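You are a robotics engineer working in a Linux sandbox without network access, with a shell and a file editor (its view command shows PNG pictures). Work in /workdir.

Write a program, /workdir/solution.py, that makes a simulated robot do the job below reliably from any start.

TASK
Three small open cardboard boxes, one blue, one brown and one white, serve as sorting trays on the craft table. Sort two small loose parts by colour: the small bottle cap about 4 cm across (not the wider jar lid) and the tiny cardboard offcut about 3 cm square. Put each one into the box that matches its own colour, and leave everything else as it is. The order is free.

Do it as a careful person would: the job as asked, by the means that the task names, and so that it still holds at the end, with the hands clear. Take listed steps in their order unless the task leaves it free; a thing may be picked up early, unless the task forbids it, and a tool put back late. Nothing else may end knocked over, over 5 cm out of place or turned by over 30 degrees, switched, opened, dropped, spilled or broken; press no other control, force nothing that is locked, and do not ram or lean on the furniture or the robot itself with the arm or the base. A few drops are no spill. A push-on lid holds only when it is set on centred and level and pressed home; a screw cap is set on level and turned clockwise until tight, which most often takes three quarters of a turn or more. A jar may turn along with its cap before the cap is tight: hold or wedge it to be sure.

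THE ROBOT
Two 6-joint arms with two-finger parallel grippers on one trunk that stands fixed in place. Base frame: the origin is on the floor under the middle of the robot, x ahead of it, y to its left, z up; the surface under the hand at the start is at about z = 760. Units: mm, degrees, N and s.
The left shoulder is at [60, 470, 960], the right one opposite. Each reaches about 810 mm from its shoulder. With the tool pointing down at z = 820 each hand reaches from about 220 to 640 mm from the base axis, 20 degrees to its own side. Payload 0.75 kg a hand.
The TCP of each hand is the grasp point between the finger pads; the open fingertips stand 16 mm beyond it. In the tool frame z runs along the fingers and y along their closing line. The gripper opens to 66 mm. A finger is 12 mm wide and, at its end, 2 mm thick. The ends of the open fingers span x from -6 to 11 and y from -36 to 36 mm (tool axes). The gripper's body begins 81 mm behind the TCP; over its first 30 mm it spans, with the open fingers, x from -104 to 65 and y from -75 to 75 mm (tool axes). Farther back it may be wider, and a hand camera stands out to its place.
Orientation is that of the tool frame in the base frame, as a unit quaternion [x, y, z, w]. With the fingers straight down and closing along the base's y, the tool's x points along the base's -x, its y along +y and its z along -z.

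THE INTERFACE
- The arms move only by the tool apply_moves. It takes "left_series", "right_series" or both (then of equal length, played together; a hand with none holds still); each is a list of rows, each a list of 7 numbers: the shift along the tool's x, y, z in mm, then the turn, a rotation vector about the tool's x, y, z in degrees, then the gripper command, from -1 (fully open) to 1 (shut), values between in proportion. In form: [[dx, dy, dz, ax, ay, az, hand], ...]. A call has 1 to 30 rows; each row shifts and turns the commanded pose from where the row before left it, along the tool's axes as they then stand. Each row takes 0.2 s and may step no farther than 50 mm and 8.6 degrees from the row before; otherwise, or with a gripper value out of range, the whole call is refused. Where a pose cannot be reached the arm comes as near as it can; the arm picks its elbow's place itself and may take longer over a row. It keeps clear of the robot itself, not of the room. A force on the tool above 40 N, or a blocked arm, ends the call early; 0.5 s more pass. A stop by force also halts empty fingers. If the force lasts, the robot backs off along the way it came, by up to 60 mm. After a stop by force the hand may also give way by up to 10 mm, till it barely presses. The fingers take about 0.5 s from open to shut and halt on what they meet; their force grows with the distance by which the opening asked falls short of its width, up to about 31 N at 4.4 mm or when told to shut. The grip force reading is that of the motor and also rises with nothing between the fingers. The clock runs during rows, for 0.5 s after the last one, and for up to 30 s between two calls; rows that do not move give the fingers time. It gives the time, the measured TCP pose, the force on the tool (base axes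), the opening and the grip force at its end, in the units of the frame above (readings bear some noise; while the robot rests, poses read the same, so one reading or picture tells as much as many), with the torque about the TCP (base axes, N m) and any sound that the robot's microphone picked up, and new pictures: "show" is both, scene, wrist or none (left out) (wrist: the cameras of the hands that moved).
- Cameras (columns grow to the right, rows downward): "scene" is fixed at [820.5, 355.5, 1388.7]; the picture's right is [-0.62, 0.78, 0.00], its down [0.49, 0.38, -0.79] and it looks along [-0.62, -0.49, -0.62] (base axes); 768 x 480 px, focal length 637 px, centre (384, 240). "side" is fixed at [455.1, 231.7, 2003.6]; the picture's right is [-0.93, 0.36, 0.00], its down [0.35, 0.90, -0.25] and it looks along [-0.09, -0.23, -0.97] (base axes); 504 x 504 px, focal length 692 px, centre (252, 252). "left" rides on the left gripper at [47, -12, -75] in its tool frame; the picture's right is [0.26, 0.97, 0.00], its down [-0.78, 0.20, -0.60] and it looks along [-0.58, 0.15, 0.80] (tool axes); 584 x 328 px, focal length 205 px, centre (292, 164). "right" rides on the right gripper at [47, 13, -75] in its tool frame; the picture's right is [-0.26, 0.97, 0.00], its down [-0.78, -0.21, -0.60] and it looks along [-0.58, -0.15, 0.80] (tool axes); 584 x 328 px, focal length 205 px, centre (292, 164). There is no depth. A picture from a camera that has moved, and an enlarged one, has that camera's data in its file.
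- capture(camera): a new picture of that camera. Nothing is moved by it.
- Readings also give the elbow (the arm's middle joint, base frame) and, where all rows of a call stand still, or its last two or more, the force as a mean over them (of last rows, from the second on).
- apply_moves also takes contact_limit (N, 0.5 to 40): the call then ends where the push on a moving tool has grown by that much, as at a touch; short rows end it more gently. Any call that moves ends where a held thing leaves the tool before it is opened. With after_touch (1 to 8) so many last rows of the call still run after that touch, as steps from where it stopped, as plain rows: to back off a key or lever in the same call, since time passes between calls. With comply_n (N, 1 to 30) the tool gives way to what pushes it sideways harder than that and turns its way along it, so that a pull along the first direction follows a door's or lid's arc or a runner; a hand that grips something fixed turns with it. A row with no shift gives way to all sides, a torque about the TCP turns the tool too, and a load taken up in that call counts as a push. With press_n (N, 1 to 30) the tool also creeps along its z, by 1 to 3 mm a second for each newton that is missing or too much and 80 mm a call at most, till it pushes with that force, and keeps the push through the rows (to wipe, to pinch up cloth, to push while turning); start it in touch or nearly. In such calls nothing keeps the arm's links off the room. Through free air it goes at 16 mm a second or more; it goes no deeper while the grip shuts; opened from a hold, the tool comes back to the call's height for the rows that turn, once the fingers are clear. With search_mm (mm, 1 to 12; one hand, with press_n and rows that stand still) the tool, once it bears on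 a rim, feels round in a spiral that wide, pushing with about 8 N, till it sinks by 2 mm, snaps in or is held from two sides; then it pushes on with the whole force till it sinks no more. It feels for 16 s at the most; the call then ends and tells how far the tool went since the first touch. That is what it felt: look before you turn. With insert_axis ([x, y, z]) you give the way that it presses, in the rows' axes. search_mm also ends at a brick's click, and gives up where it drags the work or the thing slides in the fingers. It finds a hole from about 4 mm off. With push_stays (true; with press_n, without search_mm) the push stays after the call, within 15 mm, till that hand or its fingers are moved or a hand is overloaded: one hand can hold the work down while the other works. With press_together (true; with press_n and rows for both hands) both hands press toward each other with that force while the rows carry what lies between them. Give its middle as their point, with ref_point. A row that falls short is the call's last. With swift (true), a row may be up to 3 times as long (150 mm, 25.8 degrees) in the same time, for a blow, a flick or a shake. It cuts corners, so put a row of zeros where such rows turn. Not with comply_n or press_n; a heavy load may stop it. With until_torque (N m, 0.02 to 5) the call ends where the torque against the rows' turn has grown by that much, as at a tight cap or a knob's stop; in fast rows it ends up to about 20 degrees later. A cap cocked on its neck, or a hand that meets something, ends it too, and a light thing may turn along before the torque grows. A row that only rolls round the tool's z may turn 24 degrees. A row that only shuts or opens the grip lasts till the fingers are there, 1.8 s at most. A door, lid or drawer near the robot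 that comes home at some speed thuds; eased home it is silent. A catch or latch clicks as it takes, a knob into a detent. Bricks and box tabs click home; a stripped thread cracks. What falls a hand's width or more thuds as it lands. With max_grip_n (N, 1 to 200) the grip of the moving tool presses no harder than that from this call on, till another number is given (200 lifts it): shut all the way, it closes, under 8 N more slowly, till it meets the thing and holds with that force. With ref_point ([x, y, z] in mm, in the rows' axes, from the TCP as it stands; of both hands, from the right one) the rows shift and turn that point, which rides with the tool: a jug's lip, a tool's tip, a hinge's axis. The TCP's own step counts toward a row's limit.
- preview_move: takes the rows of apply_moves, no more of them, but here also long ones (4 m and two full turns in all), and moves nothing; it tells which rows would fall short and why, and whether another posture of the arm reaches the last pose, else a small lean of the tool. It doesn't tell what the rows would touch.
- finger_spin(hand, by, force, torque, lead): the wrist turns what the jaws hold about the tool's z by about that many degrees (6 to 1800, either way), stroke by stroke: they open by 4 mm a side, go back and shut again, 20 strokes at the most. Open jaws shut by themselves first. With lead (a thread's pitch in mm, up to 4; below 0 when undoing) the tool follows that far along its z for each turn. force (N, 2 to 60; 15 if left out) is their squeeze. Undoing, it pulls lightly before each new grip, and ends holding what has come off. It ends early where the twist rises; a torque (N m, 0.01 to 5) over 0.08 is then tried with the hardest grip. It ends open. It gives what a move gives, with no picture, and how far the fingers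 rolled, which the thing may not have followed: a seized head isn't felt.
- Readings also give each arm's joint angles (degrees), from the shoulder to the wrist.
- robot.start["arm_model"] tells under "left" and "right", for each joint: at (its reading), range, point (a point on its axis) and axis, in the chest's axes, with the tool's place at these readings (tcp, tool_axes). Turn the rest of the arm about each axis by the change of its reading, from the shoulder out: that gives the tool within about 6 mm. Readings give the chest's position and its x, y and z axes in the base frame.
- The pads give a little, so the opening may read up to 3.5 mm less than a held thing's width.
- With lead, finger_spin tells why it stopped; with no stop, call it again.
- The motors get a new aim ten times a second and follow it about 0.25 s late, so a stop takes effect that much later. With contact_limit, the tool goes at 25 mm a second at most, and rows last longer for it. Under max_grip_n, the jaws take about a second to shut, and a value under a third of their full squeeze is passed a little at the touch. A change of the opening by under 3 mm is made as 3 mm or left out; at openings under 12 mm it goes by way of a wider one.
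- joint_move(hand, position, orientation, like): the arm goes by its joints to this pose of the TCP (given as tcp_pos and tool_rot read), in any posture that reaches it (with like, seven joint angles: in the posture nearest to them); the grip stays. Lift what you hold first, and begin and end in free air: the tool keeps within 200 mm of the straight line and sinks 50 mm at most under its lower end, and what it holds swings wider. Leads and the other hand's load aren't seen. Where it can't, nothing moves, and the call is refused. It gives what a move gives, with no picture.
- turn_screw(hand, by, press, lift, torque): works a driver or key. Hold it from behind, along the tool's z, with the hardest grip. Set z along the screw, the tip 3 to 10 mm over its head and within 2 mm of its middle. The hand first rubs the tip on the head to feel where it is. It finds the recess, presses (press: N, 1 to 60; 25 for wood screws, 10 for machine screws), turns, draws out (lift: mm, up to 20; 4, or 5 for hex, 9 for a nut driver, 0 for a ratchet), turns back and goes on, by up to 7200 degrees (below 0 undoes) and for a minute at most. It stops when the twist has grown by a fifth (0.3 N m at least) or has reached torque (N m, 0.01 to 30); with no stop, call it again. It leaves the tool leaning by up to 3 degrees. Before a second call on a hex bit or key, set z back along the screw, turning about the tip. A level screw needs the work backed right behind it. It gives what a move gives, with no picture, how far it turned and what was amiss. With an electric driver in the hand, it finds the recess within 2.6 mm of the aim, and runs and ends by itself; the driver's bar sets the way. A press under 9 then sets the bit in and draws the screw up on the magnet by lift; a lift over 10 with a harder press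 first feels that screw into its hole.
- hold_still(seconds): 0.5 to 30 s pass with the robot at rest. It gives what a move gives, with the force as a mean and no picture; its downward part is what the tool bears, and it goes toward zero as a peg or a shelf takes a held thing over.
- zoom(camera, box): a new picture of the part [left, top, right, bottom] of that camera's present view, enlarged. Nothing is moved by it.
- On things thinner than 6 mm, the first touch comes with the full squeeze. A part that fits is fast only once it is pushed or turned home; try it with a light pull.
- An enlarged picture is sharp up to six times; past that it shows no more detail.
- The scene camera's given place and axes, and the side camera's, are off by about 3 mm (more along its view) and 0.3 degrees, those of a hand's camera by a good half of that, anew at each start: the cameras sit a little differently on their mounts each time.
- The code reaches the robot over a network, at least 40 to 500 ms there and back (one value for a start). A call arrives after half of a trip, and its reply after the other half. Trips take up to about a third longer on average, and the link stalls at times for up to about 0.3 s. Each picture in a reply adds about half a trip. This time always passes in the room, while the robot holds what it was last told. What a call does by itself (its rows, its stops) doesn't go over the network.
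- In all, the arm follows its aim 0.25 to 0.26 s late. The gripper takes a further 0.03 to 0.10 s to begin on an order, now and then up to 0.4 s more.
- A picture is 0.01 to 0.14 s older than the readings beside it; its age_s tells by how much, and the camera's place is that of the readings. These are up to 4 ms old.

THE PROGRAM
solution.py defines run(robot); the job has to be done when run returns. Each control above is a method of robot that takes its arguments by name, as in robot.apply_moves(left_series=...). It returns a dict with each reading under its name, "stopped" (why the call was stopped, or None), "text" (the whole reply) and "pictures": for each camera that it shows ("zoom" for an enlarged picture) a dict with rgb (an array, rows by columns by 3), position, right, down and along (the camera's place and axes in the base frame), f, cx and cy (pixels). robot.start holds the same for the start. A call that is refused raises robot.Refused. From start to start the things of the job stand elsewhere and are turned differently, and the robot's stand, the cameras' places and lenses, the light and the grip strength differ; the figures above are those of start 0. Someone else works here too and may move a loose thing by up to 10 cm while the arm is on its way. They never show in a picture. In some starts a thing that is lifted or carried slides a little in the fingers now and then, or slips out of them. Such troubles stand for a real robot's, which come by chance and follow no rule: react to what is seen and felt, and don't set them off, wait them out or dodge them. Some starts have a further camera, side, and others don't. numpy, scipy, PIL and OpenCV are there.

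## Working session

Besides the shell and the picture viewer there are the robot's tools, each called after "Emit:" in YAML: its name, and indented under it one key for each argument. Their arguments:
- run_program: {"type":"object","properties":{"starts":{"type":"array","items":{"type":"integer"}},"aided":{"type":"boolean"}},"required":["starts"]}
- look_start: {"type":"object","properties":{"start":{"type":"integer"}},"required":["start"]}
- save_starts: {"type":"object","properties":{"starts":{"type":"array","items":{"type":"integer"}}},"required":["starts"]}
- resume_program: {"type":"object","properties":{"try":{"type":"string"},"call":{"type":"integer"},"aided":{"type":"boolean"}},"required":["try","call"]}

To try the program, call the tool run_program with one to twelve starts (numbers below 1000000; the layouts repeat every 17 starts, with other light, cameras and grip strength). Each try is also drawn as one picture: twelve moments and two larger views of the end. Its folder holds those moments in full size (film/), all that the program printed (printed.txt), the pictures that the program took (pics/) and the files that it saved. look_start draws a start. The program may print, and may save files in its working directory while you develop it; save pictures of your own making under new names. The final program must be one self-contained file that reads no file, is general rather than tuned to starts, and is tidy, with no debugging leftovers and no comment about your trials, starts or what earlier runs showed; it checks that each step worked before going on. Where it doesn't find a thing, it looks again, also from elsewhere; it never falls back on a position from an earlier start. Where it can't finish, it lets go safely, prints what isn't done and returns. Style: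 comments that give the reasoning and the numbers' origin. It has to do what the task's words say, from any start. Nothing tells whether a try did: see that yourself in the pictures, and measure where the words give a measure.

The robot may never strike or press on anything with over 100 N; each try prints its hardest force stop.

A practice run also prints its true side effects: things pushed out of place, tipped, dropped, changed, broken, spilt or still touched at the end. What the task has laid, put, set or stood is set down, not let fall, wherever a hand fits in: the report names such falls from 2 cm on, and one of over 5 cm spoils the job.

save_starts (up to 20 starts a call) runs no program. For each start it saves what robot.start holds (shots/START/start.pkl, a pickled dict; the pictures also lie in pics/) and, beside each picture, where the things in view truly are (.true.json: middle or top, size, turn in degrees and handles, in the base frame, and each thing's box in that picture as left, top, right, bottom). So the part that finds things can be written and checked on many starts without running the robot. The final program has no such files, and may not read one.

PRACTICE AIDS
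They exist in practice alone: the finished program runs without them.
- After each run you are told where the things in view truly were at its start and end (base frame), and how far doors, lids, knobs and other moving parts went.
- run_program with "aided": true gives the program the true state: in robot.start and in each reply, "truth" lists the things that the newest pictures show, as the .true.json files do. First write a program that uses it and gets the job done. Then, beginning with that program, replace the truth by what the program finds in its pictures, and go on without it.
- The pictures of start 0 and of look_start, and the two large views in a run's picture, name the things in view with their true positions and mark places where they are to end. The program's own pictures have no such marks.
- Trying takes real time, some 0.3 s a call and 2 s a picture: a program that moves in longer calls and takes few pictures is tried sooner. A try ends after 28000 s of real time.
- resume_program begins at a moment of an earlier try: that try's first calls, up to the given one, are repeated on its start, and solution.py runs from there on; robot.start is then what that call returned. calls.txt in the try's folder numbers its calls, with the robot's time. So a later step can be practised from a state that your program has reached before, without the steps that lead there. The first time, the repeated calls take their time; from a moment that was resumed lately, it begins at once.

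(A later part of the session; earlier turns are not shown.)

```bash
cd /workdir && cat build.sh && wc -l src/* && cat src/a_head.py src/b_vision.py
```

```text
#!/bin/bash
cd /workdir; cat src/[a-e]_*.py > solution.py; [ "$1" = dev ] && cat dev/trailer.py >> solution.py; python3 -c "import solution" && wc -l solution.py
  103 src/a_head.py
  308 src/b_vision.py
  221 src/c_arm.py
  128 src/d_plan.py
  323 src/e_job.py
 1083 total
"""Sort the bottle cap and the cardboard offcut into the boxes of their own colour.

The scene camera gives a first map of the boxes and the parts.  The arm readings are some
millimetres and degrees off, so each hand picture is registered on the boxes' edges, which
tells where that hand truly is.  A part is then found again from close by, pinched off the
table, checked, set down on the floor of its box and looked at there.  Whatever fails a
check is searched for and done again.  Units: mm, degrees, N; base frame unless noted.
"""
from copy import copy
from dataclasses import dataclass, replace
from itertools import product

import cv2
import numpy as np
from scipy.ndimage import gaussian_filter1d
from scipy.optimize import least_squares
from scipy.spatial.transform import Rotation

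TABLE_Z = 760.0             # from the robot's description; the last millimetres are felt
WORK_AREA = (190, 700, -420, 420)   # x and y limits: the table as far as the hands reach
UP = np.array([0.0, 0.0, 1.0])

# Sizes of the things, measured in enlarged pictures.
BOX_SIZE = {"blue": (100, 80, 50), "brown": (100, 80, 50), "white": (130, 100, 70)}
WALL = 3.2                  # thickness of the boxes' walls and floors; the rims are half round
PART_COLOUR = {"cap": "blue", "offcut": "brown"}
PART_SIZE = {"cap": (34, 34, 16), "offcut": (28.5, 28.5, 4)}    # the offcut's mean sides

# The gripper, in tool axes.  The fingers are wedges; their slopes were measured side-on.
TIP = np.array([3.5, 0.0, 16.0])    # the middle between the two fingertips
FULL_OPENING = 66.0
GRIP_FORCE = 15.0           # half the full squeeze; less can't drag the tips over the table
RELEASE_SPARE = 7.0         # opening beyond the part's width: the pads give up to 3.5 of it

CRUISE_Z = TABLE_Z + 105    # fingertips in transit: 35 over the tallest box
LOOK_Z = TABLE_Z + 180      # from here a hand's camera takes in a whole box
SURE = 0.4                  # a part in plain view scores 0.5 to 1, look-alikes less than this


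def turn(vector):
    """Rotation matrix of a rotation vector in degrees."""
    return Rotation.from_rotvec(vector, degrees=True).as_matrix()


def turn_vector(matrix):
    return Rotation.from_matrix(matrix).as_rotvec(degrees=True)


def wrapped(angles):
    return (angles + 180) % 360 - 180


def ramp(value, low, high):
    return np.clip((value - low) / (high - low), 0, 1)


def finger_section(height, opening):
    """Corners (tool axes) of both fingers' cross-sections this far behind their tips."""
    back, front = -2 - 0.33 * height, 9 + 0.24 * height + np.clip(0.4 * (height - 50), 0, 6)
    inner = opening / 2 + 0.08 * height
    outer = opening / 2 + min(2 + 0.42 * height, 27)
    return np.array([[[x, side * y, TIP[2] - height] for x in (back, front) for y in (inner, outer)]
                     for side in (-1, 1)])


@dataclass
class Thing:
    """An upright prism: a box or one of the parts.  `foot` is the height it stands at."""
    name: str
    colour: str
    size: tuple
    xy: np.ndarray = None
    yaw: float = 0.0
    foot: float = TABLE_Z
    score: float = 0.0      # how well the picture agreed with it, up to 1

    @property
    def top(self):
        return self.foot + self.size[2]

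    def point(self, z):
        return np.array([*self.xy, z])

    def ring(self, z, inset=0.0):
        """The corners of the footprint, anticlockwise, at height z."""
        if self.name == "cap":
            angles = np.linspace(0, 2 * np.pi, 24, endpoint=False)
            unit = np.column_stack([np.cos(angles), np.sin(angles)])
        else:
            unit = np.array([[1, -1], [1, 1], [-1, 1], [-1, -1]])
        flat = unit * (np.array(self.size[:2]) / 2 - inset) @ turn(UP * self.yaw)[:2, :2].T
        return np.column_stack([flat + self.xy, np.full(len(flat), z)])

    def corners(self, inset=0.0):
        return np.vstack([self.ring(self.foot, inset), self.ring(self.top - inset, inset)])

    def outside(self, points):
        """Level distance of points from the footprint's outline; below 0 within it."""
        local = (np.asarray(points)[..., :2] - self.xy) @ turn(UP * self.yaw)[:2, :2]
        gap = np.abs(local) - np.array(self.size[:2]) / 2
        return np.linalg.norm(np.maximum(gap, 0), axis=-1) + np.minimum(gap.max(axis=-1), 0)


# ---------------------------------------------------------------------------- seeing

class View:
    """A picture with its camera's pose, and how much each pixel has of each box colour."""

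    def __init__(self, picture, fingers=()):
        self.position = np.array(picture["position"], float)
        self.axes = np.array([picture[key] for key in ("right", "down", "along")], float)
        self.focal = picture["f"]
        self.centre = np.array([picture["cx"], picture["cy"]]) - 0.5    # as array indices
        self.rgb = picture["rgb"].astype(np.float32)
        self.free = np.ones(self.rgb.shape[:2], np.float32)             # 0 where hidden
        for finger in fingers:
            self.paint(self.free, finger, 0)
        self.free = cv2.erode(self.free, np.ones((7, 7)))
        self.classify()

    def classify(self):
        """Colours are log ratios against the table, so light and colour cast drop out.

        Against it, brown card has 0.16 more of `yellow` (a ratio that shade leaves alone),
        blue things have 0.8 more of `blue`, and white or grey ones 0.3.
        """
        red, green, blue = cv2.GaussianBlur(np.log(self.rgb + 8), (0, 0), 0.8).transpose(2, 0, 1)
        tones = np.dstack([(red + green + blue) / 3, 2 * green - red - blue, blue - red])
        clipped = ramp(np.exp(red) - 8, 242, 252)       # overexposed wood turns yellow
        x, y = self.on_plane(np.dstack(np.mgrid[:red.shape[0], :red.shape[1]][::-1]), TABLE_Z)
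        table = tones[(x > 280) & (x < 700) & (abs(y) < 400) & (self.free > 0) & (clipped < 0.5)]
        if len(table) < 500:
            table = tones.reshape(-1, 3)
        bright = table[table[:, 0] >= np.median(table[:, 0])]
        light, yellow, blue = (tones - np.median(bright, axis=0)).transpose(2, 0, 1)
        self.colour = {
            "blue": ramp(blue, 0.3, 0.6) * ramp(light, -2.3, -1.8),
            "brown": ramp(yellow, 0.04, 0.12) * ramp(blue, 0.1, -0.05) * (1 - clipped),
            "white": ramp(blue, 0.0, 0.15) * ramp(blue, 0.7, 0.55) * ramp(light, -1.6, -1.2),
        }
        self.light = light
        self.robot = (light < -1.1) & (blue > 0.1) & (blue < 0.55)      # dark and grey
        self.edge_tones = np.dstack([light, 2 * yellow, blue])          # of like grain

    def project(self, points):
        local = (points - self.position) @ self.axes.T
        return self.centre + self.focal * local[..., :2] / np.maximum(local[..., 2:], 1)

    def on_plane(self, pixels, z):
        """x and y of the points at height z that these pixels show."""
        rays = (pixels - self.centre) / self.focal @ self.axes[:2] + self.axes[2]
        reach = (z - self.position[2]) / np.minimum(rays[..., 2], -1e-3)
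        return self.position[0] + reach * rays[..., 0], self.position[1] + reach * rays[..., 1]

    def paint(self, image, points, value):
        hull = cv2.convexHull(np.round(self.project(points) * 8).astype(np.int32))
        cv2.fillConvexPoly(image, hull, value, shift=3)

    def sample(self, image, pixels):
        """The image's values at the pixels; 0 outside of it."""
        rows = pixels.reshape(-1, *pixels.shape[-2:]).astype(np.float32)
        values = cv2.remap(image, rows[..., 0], rows[..., 1], cv2.INTER_LINEAR)
        return values.reshape(pixels.shape[:-1] + image.shape[2:])

    def plan(self, area, z, grid):
        """A grid over the area at height z, and its pixels: to redraw the picture from above."""
        xy = np.dstack(np.meshgrid(np.arange(*area[:2], grid), np.arange(*area[2:], grid)))
        return xy, self.project(np.dstack([xy, np.full(xy.shape[:2], z)]))

    def moved(self, rotation, shift, pivot):
        """The same picture with its camera turned about the pivot and shifted."""
        other = copy(self)
        other.axes = self.axes @ rotation.T
        other.position = pivot + rotation @ (self.position - pivot) + shift
        return other

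    def clear_of(self, things):
        """Mask of the pixels that show neither the robot nor one of these things."""
        mask = self.free * ~self.robot
        for thing in things:
            self.paint(mask, thing.corners(inset=-1.5), 0)
        return mask


def around(xy, radius):
    return xy[0] - radius, xy[0] + radius, xy[1] - radius, xy[1] + radius


def stencil(points, half):
    """The filled hull of points (in cells from the middle), in a square of 2 * half + 1 cells."""
    fine = np.zeros((8 * half + 4,) * 2, np.float32)
    hull = cv2.convexHull(np.round((points + half) * 4 + 1.5).astype(np.int32))
    cv2.fillConvexPoly(fine, hull, 1)
    return cv2.resize(fine, None, fx=0.25, fy=0.25, interpolation=cv2.INTER_AREA)


def correlate(image, kernel):
    return cv2.filter2D(image, -1, kernel, borderType=cv2.BORDER_CONSTANT)


def search_box(view, box, area, yaws=range(0, 180, 5)):
    """The best place for the box's rim: edges along all four sides, its colour within."""
    grid = 2.5
    half = int(np.hypot(*box.size[:2]) / 2 / grid) + 3
    xy, pixels = view.plan(np.add(area, np.array([-1, 1, -1, 1]) * half * grid), box.top, grid)
    seen = view.sample(view.free, pixels)
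    colour = view.sample(view.colour[box.colour], pixels) * seen
    tones = cv2.GaussianBlur(view.sample(view.edge_tones, pixels), (0, 0), 0.7)
    dy, dx = np.gradient(tones, axis=(0, 1)) * (cv2.erode(seen, np.ones((5, 5))) > 0.99)[..., None]
    xx, yy, xy2 = (dx * dx).sum(axis=2), (dy * dy).sum(axis=2), 2 * (dx * dy).sum(axis=2)
    best = replace(box, score=0.0)
    for yaw in yaws:
        axes = turn(UP * yaw)[:2, :2].astype(np.float32)
        slope = [np.sqrt(np.abs(c * c * xx + c * s * xy2 + s * s * yy)) for c, s in axes.T]
        rim = replace(box, xy=np.zeros(2), yaw=yaw).ring(0, WALL / 2)[:, :2] / grid
        edges = 0
        for k in (0, 1):
            side = stencil(np.vstack([rim[k:k + 2] + axes[:, k] * d for d in (-0.7, 0.7)]), half)
            sides = side + side[::-1, ::-1]
            contrast = ramp(slope[k] - slope[1 - k], 0, 0.07)
            edges = edges + correlate(contrast, sides / sides.sum()) / 2
        inside = stencil(rim, half)
        fill = correlate(colour, inside) / (correlate(seen, inside) + 0.05 * inside.sum())
        score = (edges * fill)[half:-half, half:-half]
        peak = np.unravel_index(score.argmax(), score.shape)
        if score[peak] > best.score:
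            best = replace(box, xy=xy[half:, half:][peak], yaw=float(yaw), score=float(score[peak]))
    return best


def match_outline(view, part, evidence, clear, radius):
    """Slide the part's outline over the evidence (0 to 1 a pixel) around where it stands.

    Evidence inside the outline counts for a place, its lack against it, and so does evidence
    just outside: that rules out the larger jar lid and card pieces.  Hidden pixels don't
    count, but some of the surroundings have to be in sight.
    """
    grid, band = 0.75, 8.0
    shrink = (view.position[2] - part.top) / (view.position[2] - part.foot)
    slant = (part.xy - view.position[:2]) * (shrink - 1)        # where its foot appears
    half = int((np.hypot(*part.size[:2]) / 2 + np.abs(slant).max() + band) / grid) + 1
    xy, pixels = view.plan(around(part.xy, radius + half * grid), part.top, grid)
    seen, present = view.sample(clear, pixels), view.sample(evidence * clear, pixels)
    disc = cv2.getStructuringElement(cv2.MORPH_ELLIPSE, (2 * int(band / grid) + 1,) * 2)
    best = replace(part, score=0.0)
    for yaw in [0] if part.name == "cap" else range(0, 90, 3):
        top = replace(part, yaw=yaw).ring(0)[:, :2] - part.xy
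        inside = stencil(np.vstack([top, top * shrink + slant]) / grid, half)
        outside = cv2.dilate(inside, disc) - inside
        score = (correlate(present, 2 * inside - 1.5 * outside) - correlate(seen, inside)) / inside.sum()
        score *= ramp(correlate(seen, outside) / outside.sum(), 0.1, 0.4)
        score = score[half:-half, half:-half]
        peak = np.unravel_index(score.argmax(), score.shape)
        if score[peak] > best.score:
            best = replace(part, xy=xy[half:, half:][peak], yaw=float(yaw), score=float(score[peak]))
    return best


def search_table(view, part, clear, area):
    """The best match for the part in the area; its outline is tried at the likeliest blobs."""
    grid, width = 2.0, part.size[0]
    evidence = ramp(cv2.GaussianBlur(view.colour[part.colour], (0, 0), 0.7), 0.1, 0.7)    # despeckled
    xy, pixels = view.plan(area, part.top, grid)
    present = view.sample(evidence * clear, pixels)
    blobs = np.subtract(*(cv2.GaussianBlur(present, (0, 0), share * width / grid, borderType=cv2.BORDER_CONSTANT)
                          for share in (0.25, 0.7)))
    best = replace(part, score=0.0)
    for _ in range(6):
        peak = np.unravel_index(blobs.argmax(), blobs.shape)
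        if blobs[peak] < 0.15:
            break
        match = match_outline(view, replace(part, xy=xy[peak]), evidence, clear, width / 2)
        best = max(best, match, key=lambda thing: thing.score)
        blobs[np.linalg.norm(xy - xy[peak], axis=2) < width] = 0
    return best


def search_floor(view, part, box):
    """The best match for the part on the box's floor, by a sharp change all round its outline.

    In a box of its own colour it shows only as lighter than the floor; in another one the cap
    is bluer and the offcut less blue.  Outline without an edge counts against a place, so
    the corner of a shadow, which gives two sides, scores nothing.
    """
    part = replace(part, foot=box.foot + WALL, score=0.0)
    tone = view.light if part.colour == box.colour else view.edge_tones[..., 2] * (1 if part.colour == "blue" else -1)
    opening = np.zeros_like(view.free)
    view.paint(opening, box.ring(box.top, WALL), 1)
    xy, pixels = view.plan(around(box.xy, max(box.size) * 0.65), part.top, 1.0)
    seen = cv2.erode(view.sample(opening * view.free, pixels), np.ones((5, 5))) > 0.99
    dy, dx = np.gradient(cv2.GaussianBlur(view.sample(tone, pixels), (0, 0), 1.0)) * seen
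    leeway = cv2.getStructuringElement(cv2.MORPH_ELLIPSE, (3, 3) if part.name == "cap" else (5, 5))
    fits = box.outside(xy) < -part.size[0] / 2
    best = part
    for yaw in [0] if part.name == "cap" else range(0, 90, 5):
        ring, score = replace(part, xy=np.zeros(2), yaw=yaw).ring(0)[:, :2], 0
        for a, b in zip(ring, np.roll(ring, -1, axis=0)):
            inward = -(a + b) / np.linalg.norm(a + b)
            rise = cv2.dilate(ramp(inward[0] * dx + inward[1] * dy, 0.03, 0.08), leeway)
            side = stencil(np.array([a + 0.1 * (b - a), b + 0.1 * (a - b), (a + b) / 2 + inward]), 24)
            score += (2 * correlate(rise, side / side.sum()) - 1) * fits / len(ring)
        peak = np.unravel_index(score.argmax(), score.shape)
        if score[peak] > best.score:
            best = replace(part, xy=xy[peak], yaw=float(yaw), score=float(score[peak]))
    return best


def box_edges(box, eye):
    """The edges of a box from this eye point: pieces (n, 2, 3), and the way to each one's twin.

    These are the far side of each round rim, the foot of each wall that faces the eye, and
    the two upright edges of the outline.  A rim's twin edge is its near shoulder, where it
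    turns into the darker wall; either of the two may be the stronger.
    """
    rim, foot = box.ring(box.top - WALL / 2, WALL / 2), box.ring(box.foot)
    along = np.roll(foot, -1, axis=0) - foot
    along /= np.linalg.norm(along, axis=1, keepdims=True)
    outward = np.cross(along, UP)
    facing = np.sum(outward * (eye - foot), axis=1) > 0
    edges = []
    for i in range(4):
        ends, near = [i, (i + 1) % 4], 1 if facing[i] else -1
        far = np.cross(along[i], eye - rim[i])
        far *= -near * WALL / 2 / np.linalg.norm(far)
        shoulder = WALL / 2 * (0.87 * near * outward[i] + 0.5 * UP)
        edges.append((rim[ends] + far, shoulder - far, 5))
        if facing[i]:
            edges.append((foot[ends], np.zeros(3), 4))
        if facing[i] != facing[i - 1]:
            edges.append((np.array([foot[i], foot[i] + UP * box.size[2]]), np.zeros(3), 2))
    pieces, twins = [], []
    for (a, b), twin, count in edges:
        points = a + np.linspace(0.08, 0.92, count + 1)[:, None] * (b - a)
        pieces += zip(points[:-1], points[1:])
        twins += [twin] * count
    return np.array(pieces), np.array(twins)


def find_edges(view, box, others, reach):
    """Look for each piece of the box's edges within `reach` pixels of where it should be.

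    Gives the pieces' middles in the box's own axes, the pixels where they were found, their
    normals in the picture, and how many pieces were to be expected: those in sight, but at
    least half of all.
    """
    clear = view.free.copy()
    for other in others:
        if np.linalg.norm(other.xy - view.position[:2]) < np.linalg.norm(box.xy - view.position[:2]):
            view.paint(clear, other.corners(), 0)
    pieces, twins = box_edges(box, view.position)
    a, b = view.project(pieces[:, 0]), view.project(pieces[:, 1])
    normal = (b - a)[:, ::-1] * [1, -1] / np.maximum(np.linalg.norm(b - a, axis=1, keepdims=True), 1e-6)
    offsets = np.arange(-reach, reach + 0.1, 0.25)
    lines = pieces[:, :1] + np.linspace(0, 1, 7)[:, None] * np.diff(pieces, axis=1)
    strength, in_sight = 0, True
    for line in (lines, lines + twins[:, None]):
        pixels = view.project(line)[:, :, None] + offsets[:, None] * normal[:, None, None]
        profile = view.sample(view.edge_tones, pixels).mean(axis=1)
        slope = gaussian_filter1d(profile, 2, axis=1, order=1, mode="nearest") / 0.25
        strength += np.linalg.norm(slope, axis=2) ** 0.5 / 2    # two faint edges beat one strong
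        in_sight &= view.sample(clear, pixels).min(axis=(1, 2)) > 0.99
    peak = (strength * np.exp(-0.15 * (offsets / reach) ** 2)).argmax(axis=1)
    good = in_sight & (strength.max(axis=1) ** 2 > 0.03)        # above the pictures' grain
    middle = pieces.mean(axis=1)
    found = view.project(middle) + offsets[peak, None] * normal
    own = (middle - box.point(0)) @ turn(UP * box.yaw)
    return own[good], found[good], normal[good], max(in_sight.sum(), len(pieces) / 2)


def fit_boxes(view, boxes, known=None, pivot=np.zeros(3), doubt=None):
    """Pull the boxes' edges onto the picture's edges, by moving the boxes and the camera.

    `doubt` is the covariance of the camera's turn about the pivot and of its shift; without
    it the camera is fixed.  A box keeps within about 2 mm and 1 degree of its place in
    `known`, if it has one there.  Gives the fitted boxes, each scored by the share of its
    edges found within a pixel, and the camera's turn, shift and remaining doubt.
    """
    known = known or {}
    slack = np.zeros((6, 6)) if doubt is None else np.linalg.cholesky(doubt)

    def unpack(x):
        spin, shift = np.split(slack @ x[:6], 2)
        placed = [replace(box, xy=box.xy + d[:2], yaw=box.yaw + d[2])
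                  for box, d in zip(boxes, x[6:].reshape(-1, 3))]
        return view.moved(turn(spin), shift, pivot), placed

    def misfits(camera, placed):
        return [np.sum((camera.project(box.point(0) + own @ turn(UP * box.yaw).T) - found) * normal, axis=1)
                for box, (own, found, normal, _) in zip(placed, edges)]

    def cost(x):
        """Edges scatter by 0.6 pixels; the pieces of one edge err alike, so each counts half."""
        camera, placed = unpack(x)
        pixels = np.concatenate(misfits(camera, placed)) / 0.6
        strays = [[*(box.xy - known[box.colour].xy) / 2, wrapped(2 * (box.yaw - known[box.colour].yaw)) / 2]
                  for box in placed if box.colour in known]
        return np.concatenate([0.5 * pixels / (1 + pixels ** 2) ** 0.4, x[:6], x[6:] / 30, np.ravel(strays)])

    x = np.zeros(6 + 3 * len(boxes))
    for reach in (6, 4, 3, 3):
        camera, placed = unpack(x)
        edges = [find_edges(camera, box, placed, reach) for box in placed]
        fit = least_squares(cost, x, max_nfev=20)
        x = fit.x
    camera, placed = unpack(x)
    placed = [replace(box, score=np.sum(np.abs(misfit) < 1) / edge[3])
              for box, misfit, edge in zip(placed, misfits(camera, placed), edges)]
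    spin, shift = np.split(slack @ x[:6], 2)
    return placed, turn(spin), shift, slack @ np.linalg.inv(fit.jac.T @ fit.jac)[:6, :6] @ slack.T
```

```bash
cd /workdir && cat src/c_arm.py src/d_plan.py
```

```text
# ---------------------------------------------------------------------------- moving

SHOULDER = {"left": np.array([60.0, 470.0, 960.0]), "right": np.array([60.0, -470.0, 960.0])}
UPPER_ARM, FOREARM, WRIST_TO_TCP = 306.0, 300.0, 200.0      # from robot.start["arm_model"]
# Nearer to the straight arm (606), the elbow's friction reads as a force that stops a move.
REACH = 580.0
# How far a joint's command has to lead it before it moves, upward and downward in angle:
# some three quarters of what was measured, so that taking up this slack never overshoots.
LEAD = np.array([[0.12, 0.45, 0.35, 0.25, 0.2, 0.15], [-0.12, -1.5, -0.3, -0.25, -0.2, -0.15]])
# The readings' error about and along x, y, z: its usual size ("some millimetres and 2 to 6
# degrees", plus the scene camera's), and its change from one picture's posture to the next.
FIRST_DOUBT = np.array([2.5, 2.5, 4.0, 9.0, 9.0, 2.5])
ADDED_DOUBT = np.array([0.3, 0.3, 0.3, 1.5, 1.5, 2.5])
POINTING_DOWN = np.diag([-1.0, 1.0, -1.0])


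class Setback(Exception):
    """A step did not work out; the part is then looked for anew."""


@dataclass
class Pose:
    """The middle between the fingertips, and yaw, pitch and roll from pointing straight down."""
    tip: np.ndarray
    angles: np.ndarray

    @property
    def axes(self):
        return Rotation.from_euler("ZYX", self.angles, degrees=True).as_matrix() @ POINTING_DOWN

    def place(self, points):
        """Base coordinates of points that are given in the tool's axes."""
        return self.tip + (points - TIP) @ self.axes.T

    def raised_to(self, z):
        """This pose drawn back along the fingers until their tips are at height z."""
        along = self.axes[:, 2]
        return Pose(self.tip + along * (z - self.tip[2]) / along[2], self.angles)


def joints_of(tcp, axes, shoulder):
    """Waist, shoulder, elbow and the three wrist angles for a pose of the TCP."""
    x, y, z = tcp - WRIST_TO_TCP * axes[:, 2] - shoulder
    cosine = (x * x + y * y + z * z - UPPER_ARM ** 2 - FOREARM ** 2) / (2 * UPPER_ARM * FOREARM)
    elbow = np.arccos(np.clip(cosine, -1, 1))
    lift = np.arctan2(np.hypot(x, y), z) - np.arctan2(FOREARM * np.sin(elbow), UPPER_ARM + FOREARM * np.cos(elbow))
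    waist = np.arctan2(y, x)
    wrist = Rotation.from_euler("ZY", [waist, lift + elbow]).inv() * Rotation.from_matrix(axes)
    return np.degrees([waist, lift, elbow, *wrist.as_euler("ZYZ")])


def tcp_of(joints, shoulder):
    """The inverse of joints_of."""
    upper = Rotation.from_euler("ZY", joints[:2], degrees=True)
    fore = upper * Rotation.from_euler("Y", joints[2], degrees=True)
    axes = (fore * Rotation.from_euler("ZYZ", joints[3:], degrees=True)).as_matrix()
    return shoulder + upper.apply(UP * UPPER_ARM) + fore.apply(UP * FOREARM) + WRIST_TO_TCP * axes[:, 2], axes


class Arm:
    """One arm, moved by true poses: it allows for the readings' error and the joints' slack."""

    def __init__(self, robot, side):
        self.robot, self.side, self.shoulder = robot, side, SHOULDER[side]
        self.outward = np.sign(self.shoulder[1])
        self.reply = robot.start
        self.command = self.reading()       # rows add up on the command, not on the reading
        self.grip = -1.0
        self.twist, self.offset = np.eye(3), np.zeros(3)    # from the read TCP to the true one
        self.doubt = np.diag(FIRST_DOUBT ** 2)              # covariance of that turn and shift
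        self.registered = False
        self.load = None                    # corners of the held part, in the tool's axes
        self.failed = []                    # the hand's angles at its setbacks

    def read(self, name):
        return np.array(self.reply[f"{self.side}_{name}"], float)

    def reading(self):
        return self.read("tcp_pos"), Rotation.from_quat(self.read("tool_rot")).as_matrix()

    @property
    def pose(self):
        tcp, axes = self.reading()
        axes = self.twist @ axes
        angles = Rotation.from_matrix(axes @ POINTING_DOWN).as_euler("ZYX", degrees=True)
        return Pose(tcp + self.offset + axes @ TIP, angles)

    def correct(self, rotation, shift, doubt):
        """Take over what a picture told.  The readings' height is better than a picture's."""
        kept = np.diag([1, 1, 1, 1, 1, 0])
        self.twist, self.offset = rotation @ self.twist, self.offset + shift * [1, 1, 0]
        self.doubt, self.registered = kept @ doubt @ kept + np.diag(ADDED_DOUBT ** 2), True

    def as_read(self, pose):
        return pose.place(np.zeros(3)) - self.offset, self.twist.T @ pose.axes

    def stretch(self, pose):
        """Distance from the shoulder to the wrist; the pose may hold many tips at once."""
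        tcp, axes = self.as_read(pose)
        return np.linalg.norm(tcp - WRIST_TO_TCP * axes[:, 2] - self.shoulder, axis=-1)

    def joints(self):
        return joints_of(*self.reading(), self.shoulder)

    def lead(self):
        return wrapped(joints_of(*self.command, self.shoulder) - self.joints())

    def send(self, commands, rest=1, **options):
        """Run through commanded poses, in rows well within the limits of 50 mm and 8.6 degrees."""
        rows, last = [], self.command
        for tcp, axes in commands:
            shift, spin = tcp - last[0], turn_vector(last[1].T @ axes)
            count = int(max(np.linalg.norm(shift) / 45, np.linalg.norm(spin) / 8.4)) + 1
            rows += [[*(last[1] @ turn(spin * i / count)).T @ shift / count, *spin / count, self.grip]
                     for i in range(count)]
            last = tcp, axes
        rows = np.array(rows + [[0] * 6 + [self.grip]] * rest, float).tolist()
        for first in range(0, len(rows), 30):
            self.reply = self.robot.apply_moves(**{f"{self.side}_series": rows[first:first + 30]}, **options)
            if self.reply["stopped"]:
                self.command = self.reading()       # a stop puts the command there
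                raise Setback(self.reply["stopped"])
        self.command = last

    def move(self, goal, step=25.0):
        """Go straight to the pose.  A joint that turns back is first given its slack."""
        start, joints, lead = self.pose, self.joints(), self.lead()
        count = int(max(np.linalg.norm(goal.tip - start.tip) / step, np.abs(goal.angles - start.angles).max() / 7)) + 1
        commands = []
        for share in np.arange(1, count + 1) / count:
            waypoint = Pose(start.tip + share * (goal.tip - start.tip), start.angles + share * (goal.angles - start.angles))
            change = wrapped(joints_of(*self.as_read(waypoint), self.shoulder) - joints)
            lead = np.where(change > 0.08, np.maximum(lead, LEAD[0]), lead)
            lead = np.where(change < -0.08, np.minimum(lead, LEAD[1]), lead)
            if not commands:
                commands.append(tcp_of(joints + lead, self.shoulder))
            joints = joints + change
            commands.append(tcp_of(joints + lead, self.shoulder))
        self.send(commands)

    def miss(self, goal):
        """How far the tips are off the line along the goal's fingers."""
        return np.linalg.norm(goal.raised_to(self.pose.tip[2]).tip - self.pose.tip)

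    def is_over(self, goal):
        """Whether the goal is near enough to the fingers' line to go on down to it."""
        return self.miss(goal) < 12 and np.abs(self.pose.angles - goal.angles).max() < 9

    def settle(self, goal, tolerance=1.5, step=25.0):
        """Move, and correct till the readings agree; the height matters less than the line."""
        for _ in range(4):
            self.move(goal, step)
            if self.miss(goal) < tolerance and abs(self.pose.tip[2] - goal.tip[2]) < 3 * tolerance:
                return
        if np.linalg.norm(self.pose.tip - goal.tip) > 12:
            raise Setback(f"the {self.side} hand does not get to {np.round(goal.tip)}")

    def rise(self):
        """Back out along the fingers, the way they came in, to above all the boxes."""
        if self.pose.tip[2] < CRUISE_Z - 12:
            self.settle(self.pose.raised_to(CRUISE_Z), tolerance=4, step=8)

    def travel(self, goal):
        self.rise()
        self.settle(goal, tolerance=3)

    def lower(self, goal, beyond=0.0):
        """Creep along the fingers to the goal or a little beyond; tell whether they were stopped.

        Friction drowns a light touch in the force reading, but the tips then stall while
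        their command goes on; each millimetre of that presses with 1.5 to 3 N.  Steering is
        kept to a fifth of a step, as more turns the shoulder back, which looks like a stall.
        """
        free_lead, stalled = self.lead(), 0.0
        for _ in range(40):
            pose = self.pose
            left = pose.tip[2] - goal.tip[2]
            step = min(np.clip(0.4 * left, 2.5, 6), left + beyond)
            if step < 0.8:
                break
            aim = pose.raised_to(pose.tip[2] - step).tip
            aside = goal.raised_to(aim[2]).tip - aim
            self.move(Pose(aim + aside * 0.2 * step / max(np.linalg.norm(aside), 0.2 * step), pose.angles))
            short = self.pose.tip[2] - aim[2]
            if short < 0.4 * step:
                free_lead, stalled = self.lead(), 0.0
            elif (stalled := stalled + short) > (3.5 if left < 6 else 7):
                self.send([tcp_of(self.joints() + free_lead, self.shoulder)])       # ease off
                return True
        return False

    def open_to(self, width):
        self.grip, self.load = float(np.clip(1 - 2 * width / FULL_OPENING, -1, 1)), None
        self.send([], rest=3)

    def shut(self):
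        self.grip = 1.0
        self.send([], rest=7, max_grip_n=GRIP_FORCE)

    def is_holding(self):
        """Shut fingers stay apart by at least the cap's height and at most the offcut's diagonal."""
        return self.grip == 1 and 12 < self.read("width") < 43

    def park(self):
        """At the arm's own side, out of the scene camera's and the other hand's way."""
        goal = Pose(np.array([300.0, 370.0 * self.outward, 1050.0 if self.load is None else CRUISE_Z]), np.zeros(3))
        if np.linalg.norm(goal.tip - self.pose.tip) > 40:
            self.rise()
            self.move(goal, step=35)

    def view(self):
        """A new picture of the hand's camera, with the pose corrected as far as that is known."""
        picture = self.robot.capture(camera=self.side)["pictures"][self.side]
        tcp, axes = self.reading()
        sections = [finger_section(height, self.read("width")) for height in (0, 50, 62, 74)]
        hiding = [finger for pair in zip(sections, sections[1:]) for finger in np.concatenate(pair, axis=1)]
        if self.load is not None:
            hiding.append(self.load + 0.2 * (self.load - self.load.mean(axis=0)))
        return View(picture, [tcp + points @ axes.T for points in hiding]).moved(self.twist, self.offset, tcp)


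# ---------------------------------------------------------------------------- planning

def hand_points(opening):
    """Points on the hull around both fingers, and under the body and the camera (tool axes)."""
    points = []
    for height in range(0, 76, 5):
        corners = finger_section(height, opening).reshape(-1, 3)
        low, high = corners.min(axis=0), corners.max(axis=0)
        points += product(np.linspace(low[0], high[0], 3), (low[1], high[1]), [low[2]])
        points += product((low[0], high[0]), np.linspace(low[1], high[1], 7)[1:-1], [low[2]])
    points += product((-28, 0, 28), np.linspace(-75, 75, 7), [-81])     # the fingers' rail
    points += product((37, 50, 65), (-25, 0, 25), [-63])                # the camera
    points += product((-104, -75, -50), (-30, 0, 30), [-81])            # the housing opposite
    return np.array(points)


def clearance(points, obstacles, within=None):
    """Least gap between points (..., n, 3) and the obstacles; they're to stay inside `within`."""
    gap = np.full(points.shape[:-2], 50.0)
    for thing in obstacles:
        level = thing.outside(points)
        level = -level - WALL if thing is within else level
        gap = np.minimum(gap, np.maximum(level, points[..., 2] - thing.top).min(axis=-1))
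    return gap


def box_around(part, things):
    return next((thing for thing in things if thing.name == "box" and thing.outside(part.xy) < 0), None)


@dataclass
class Plan:
    pose: Pose
    opening: float
    cost: float

    def required(self, purpose):
        if self.cost > 60:      # out of reach, or the hand would be a centimetre into something
            raise Setback(f"there is no way to {purpose}")
        return self


def best_plan(arm, options, obstacles, within, load=np.zeros((0, 3))):
    """The cheapest of the options: (cost, opening, angles, tips, the tips' own costs).

    A gap under 7 mm, twice what the hand may miss its aim by, costs a point a millimetre.
    So, in a smaller way, do a nearly straight arm, turning the hand (which keeps a plan from
    flipping between equals), and an attitude in which this arm has lately had a setback.
    """
    best, hands, present = Plan(None, 0, np.inf), {}, arm.pose.angles
    for cost, opening, angles, tips, tip_costs in sorted(options, key=lambda option: option[0]):
        if cost >= best.cost:
            break
        cost += min(0.15 * np.abs(angles - present).max(), 1)
        cost += sum(3 for failed in arm.failed if np.abs(angles - failed).max() < 15)
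        poses = Pose(tips, angles)
        back = poses.axes[:, 2] * (CRUISE_Z - tips[0, 2]) / poses.axes[2, 2]
        stretch = np.maximum(arm.stretch(poses), arm.stretch(Pose(tips + back, angles)))
        costs = cost + tip_costs + 0.1 * np.maximum(stretch - (REACH - 20), 0)
        hopeful = (stretch < REACH) & (costs < best.cost)
        if not hopeful.any():
            continue
        if opening not in hands:
            hands[opening] = np.vstack([hand_points(opening), load])
        gaps = clearance(Pose(tips[hopeful, None], angles).place(hands[opening]), obstacles, within)
        costs = costs[hopeful] + np.maximum(7 - gaps, 0) + 3 * np.maximum(1 - gaps, 0)
        if costs.min() < best.cost:
            best = Plan(Pose(tips[hopeful][costs.argmin()], angles), opening, costs.min())
    return best


def square_yaws(yaw):
    """The yaws that are square to this one and that the wrists have room for."""
    return [y for y in yaw % 90 + np.arange(-180, 181, 90) if abs(y) <= 100]


def plan_grasp(arm, part, obstacles):
    """Where to pinch the part.  The hand may lean, but both tips stay level with each other.

    They go to the surface for the offcut, which is only 4 mm thick, and 5 mm up on the cap.
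    """
    is_cap = part.name == "cap"
    shifts = np.array([0.0] if is_cap else [0, -2, 2, -4, 4, -6, 6])    # along the offcut's side
    options = []
    for yaw, pitch, spare in product(np.arange(-90, 91, 10) if is_cap else square_yaws(part.yaw),
                                     range(-40, 41, 4), (24, 18, 12, 8)):
        height = 5 if is_cap else 0.1 * abs(pitch)      # leaning tips touch with a corner
        tips = part.point(part.foot + height) + np.outer(shifts, turn(UP * yaw)[:, 0])
        cost = 0.15 * abs(pitch) + 0.01 * abs(yaw) + 0.25 * (24 - spare)
        options.append((cost, part.size[0] + spare, np.array([yaw, pitch, 0.0]), tips, 0.3 * abs(shifts)))
    return best_plan(arm, options, obstacles, box_around(part, obstacles))


def plan_release(arm, load, box, obstacles):
    """Where to let go on the box's floor: the opened hand and its load have to fit the walls."""
    width = np.ptp(load[:, 1])
    shifts = np.array(list(product(range(-27, 28, 3), repeat=2)))
    shifts = shifts[np.linalg.norm(shifts, axis=1) < 28]
    tips_and_load = np.vstack([finger_section(0, width).reshape(-1, 3), load])
    options = []
    for angles in product(square_yaws(box.yaw), range(-40, 41, 4), range(-28, 29, 4)):
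        angles = np.array(angles, float)
        hang = Pose(np.zeros(3), angles).place(tips_and_load)[:, 2].min()
        tips = np.column_stack([box.xy + shifts, np.full(len(shifts), box.foot + WALL - hang)])
        cost = 0.1 * np.hypot(angles[1], 1.3 * angles[2]) + 0.005 * abs(angles[0])
        options.append((cost, width + RELEASE_SPARE, angles, tips, 0.04 * np.linalg.norm(shifts, axis=1)))
    return best_plan(arm, options, obstacles, box, load)


def plan_look(arm, xy):
    """A pose at LOOK_Z, leaning no more than it must, with the place in clear view of the camera."""
    outward = xy - arm.shoulder[:2]
    outward /= np.linalg.norm(outward)
    for lean in range(0, 50, 4):
        angles = np.array([0.0, -lean * outward[0], lean * outward[1]])
        pose = Pose(np.array([xy[0] - 15, xy[1], TABLE_Z + 30]), angles).raised_to(LOOK_Z)
        if arm.stretch(pose) < REACH - 15:
            return Plan(pose, FULL_OPENING, lean + 0.001 * arm.stretch(pose))
    return Plan(None, 0, np.inf)


def load_of(part, pose, width):
    """The part's corners in the axes of a hand that shuts on it: the fingers centre it."""
    load = TIP + (part.corners() - pose.tip) @ pose.axes
    load[:, 1] = (load[:, 1] - load[:, 1].mean()) * width / np.ptp(load[:, 1])
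    return load
```

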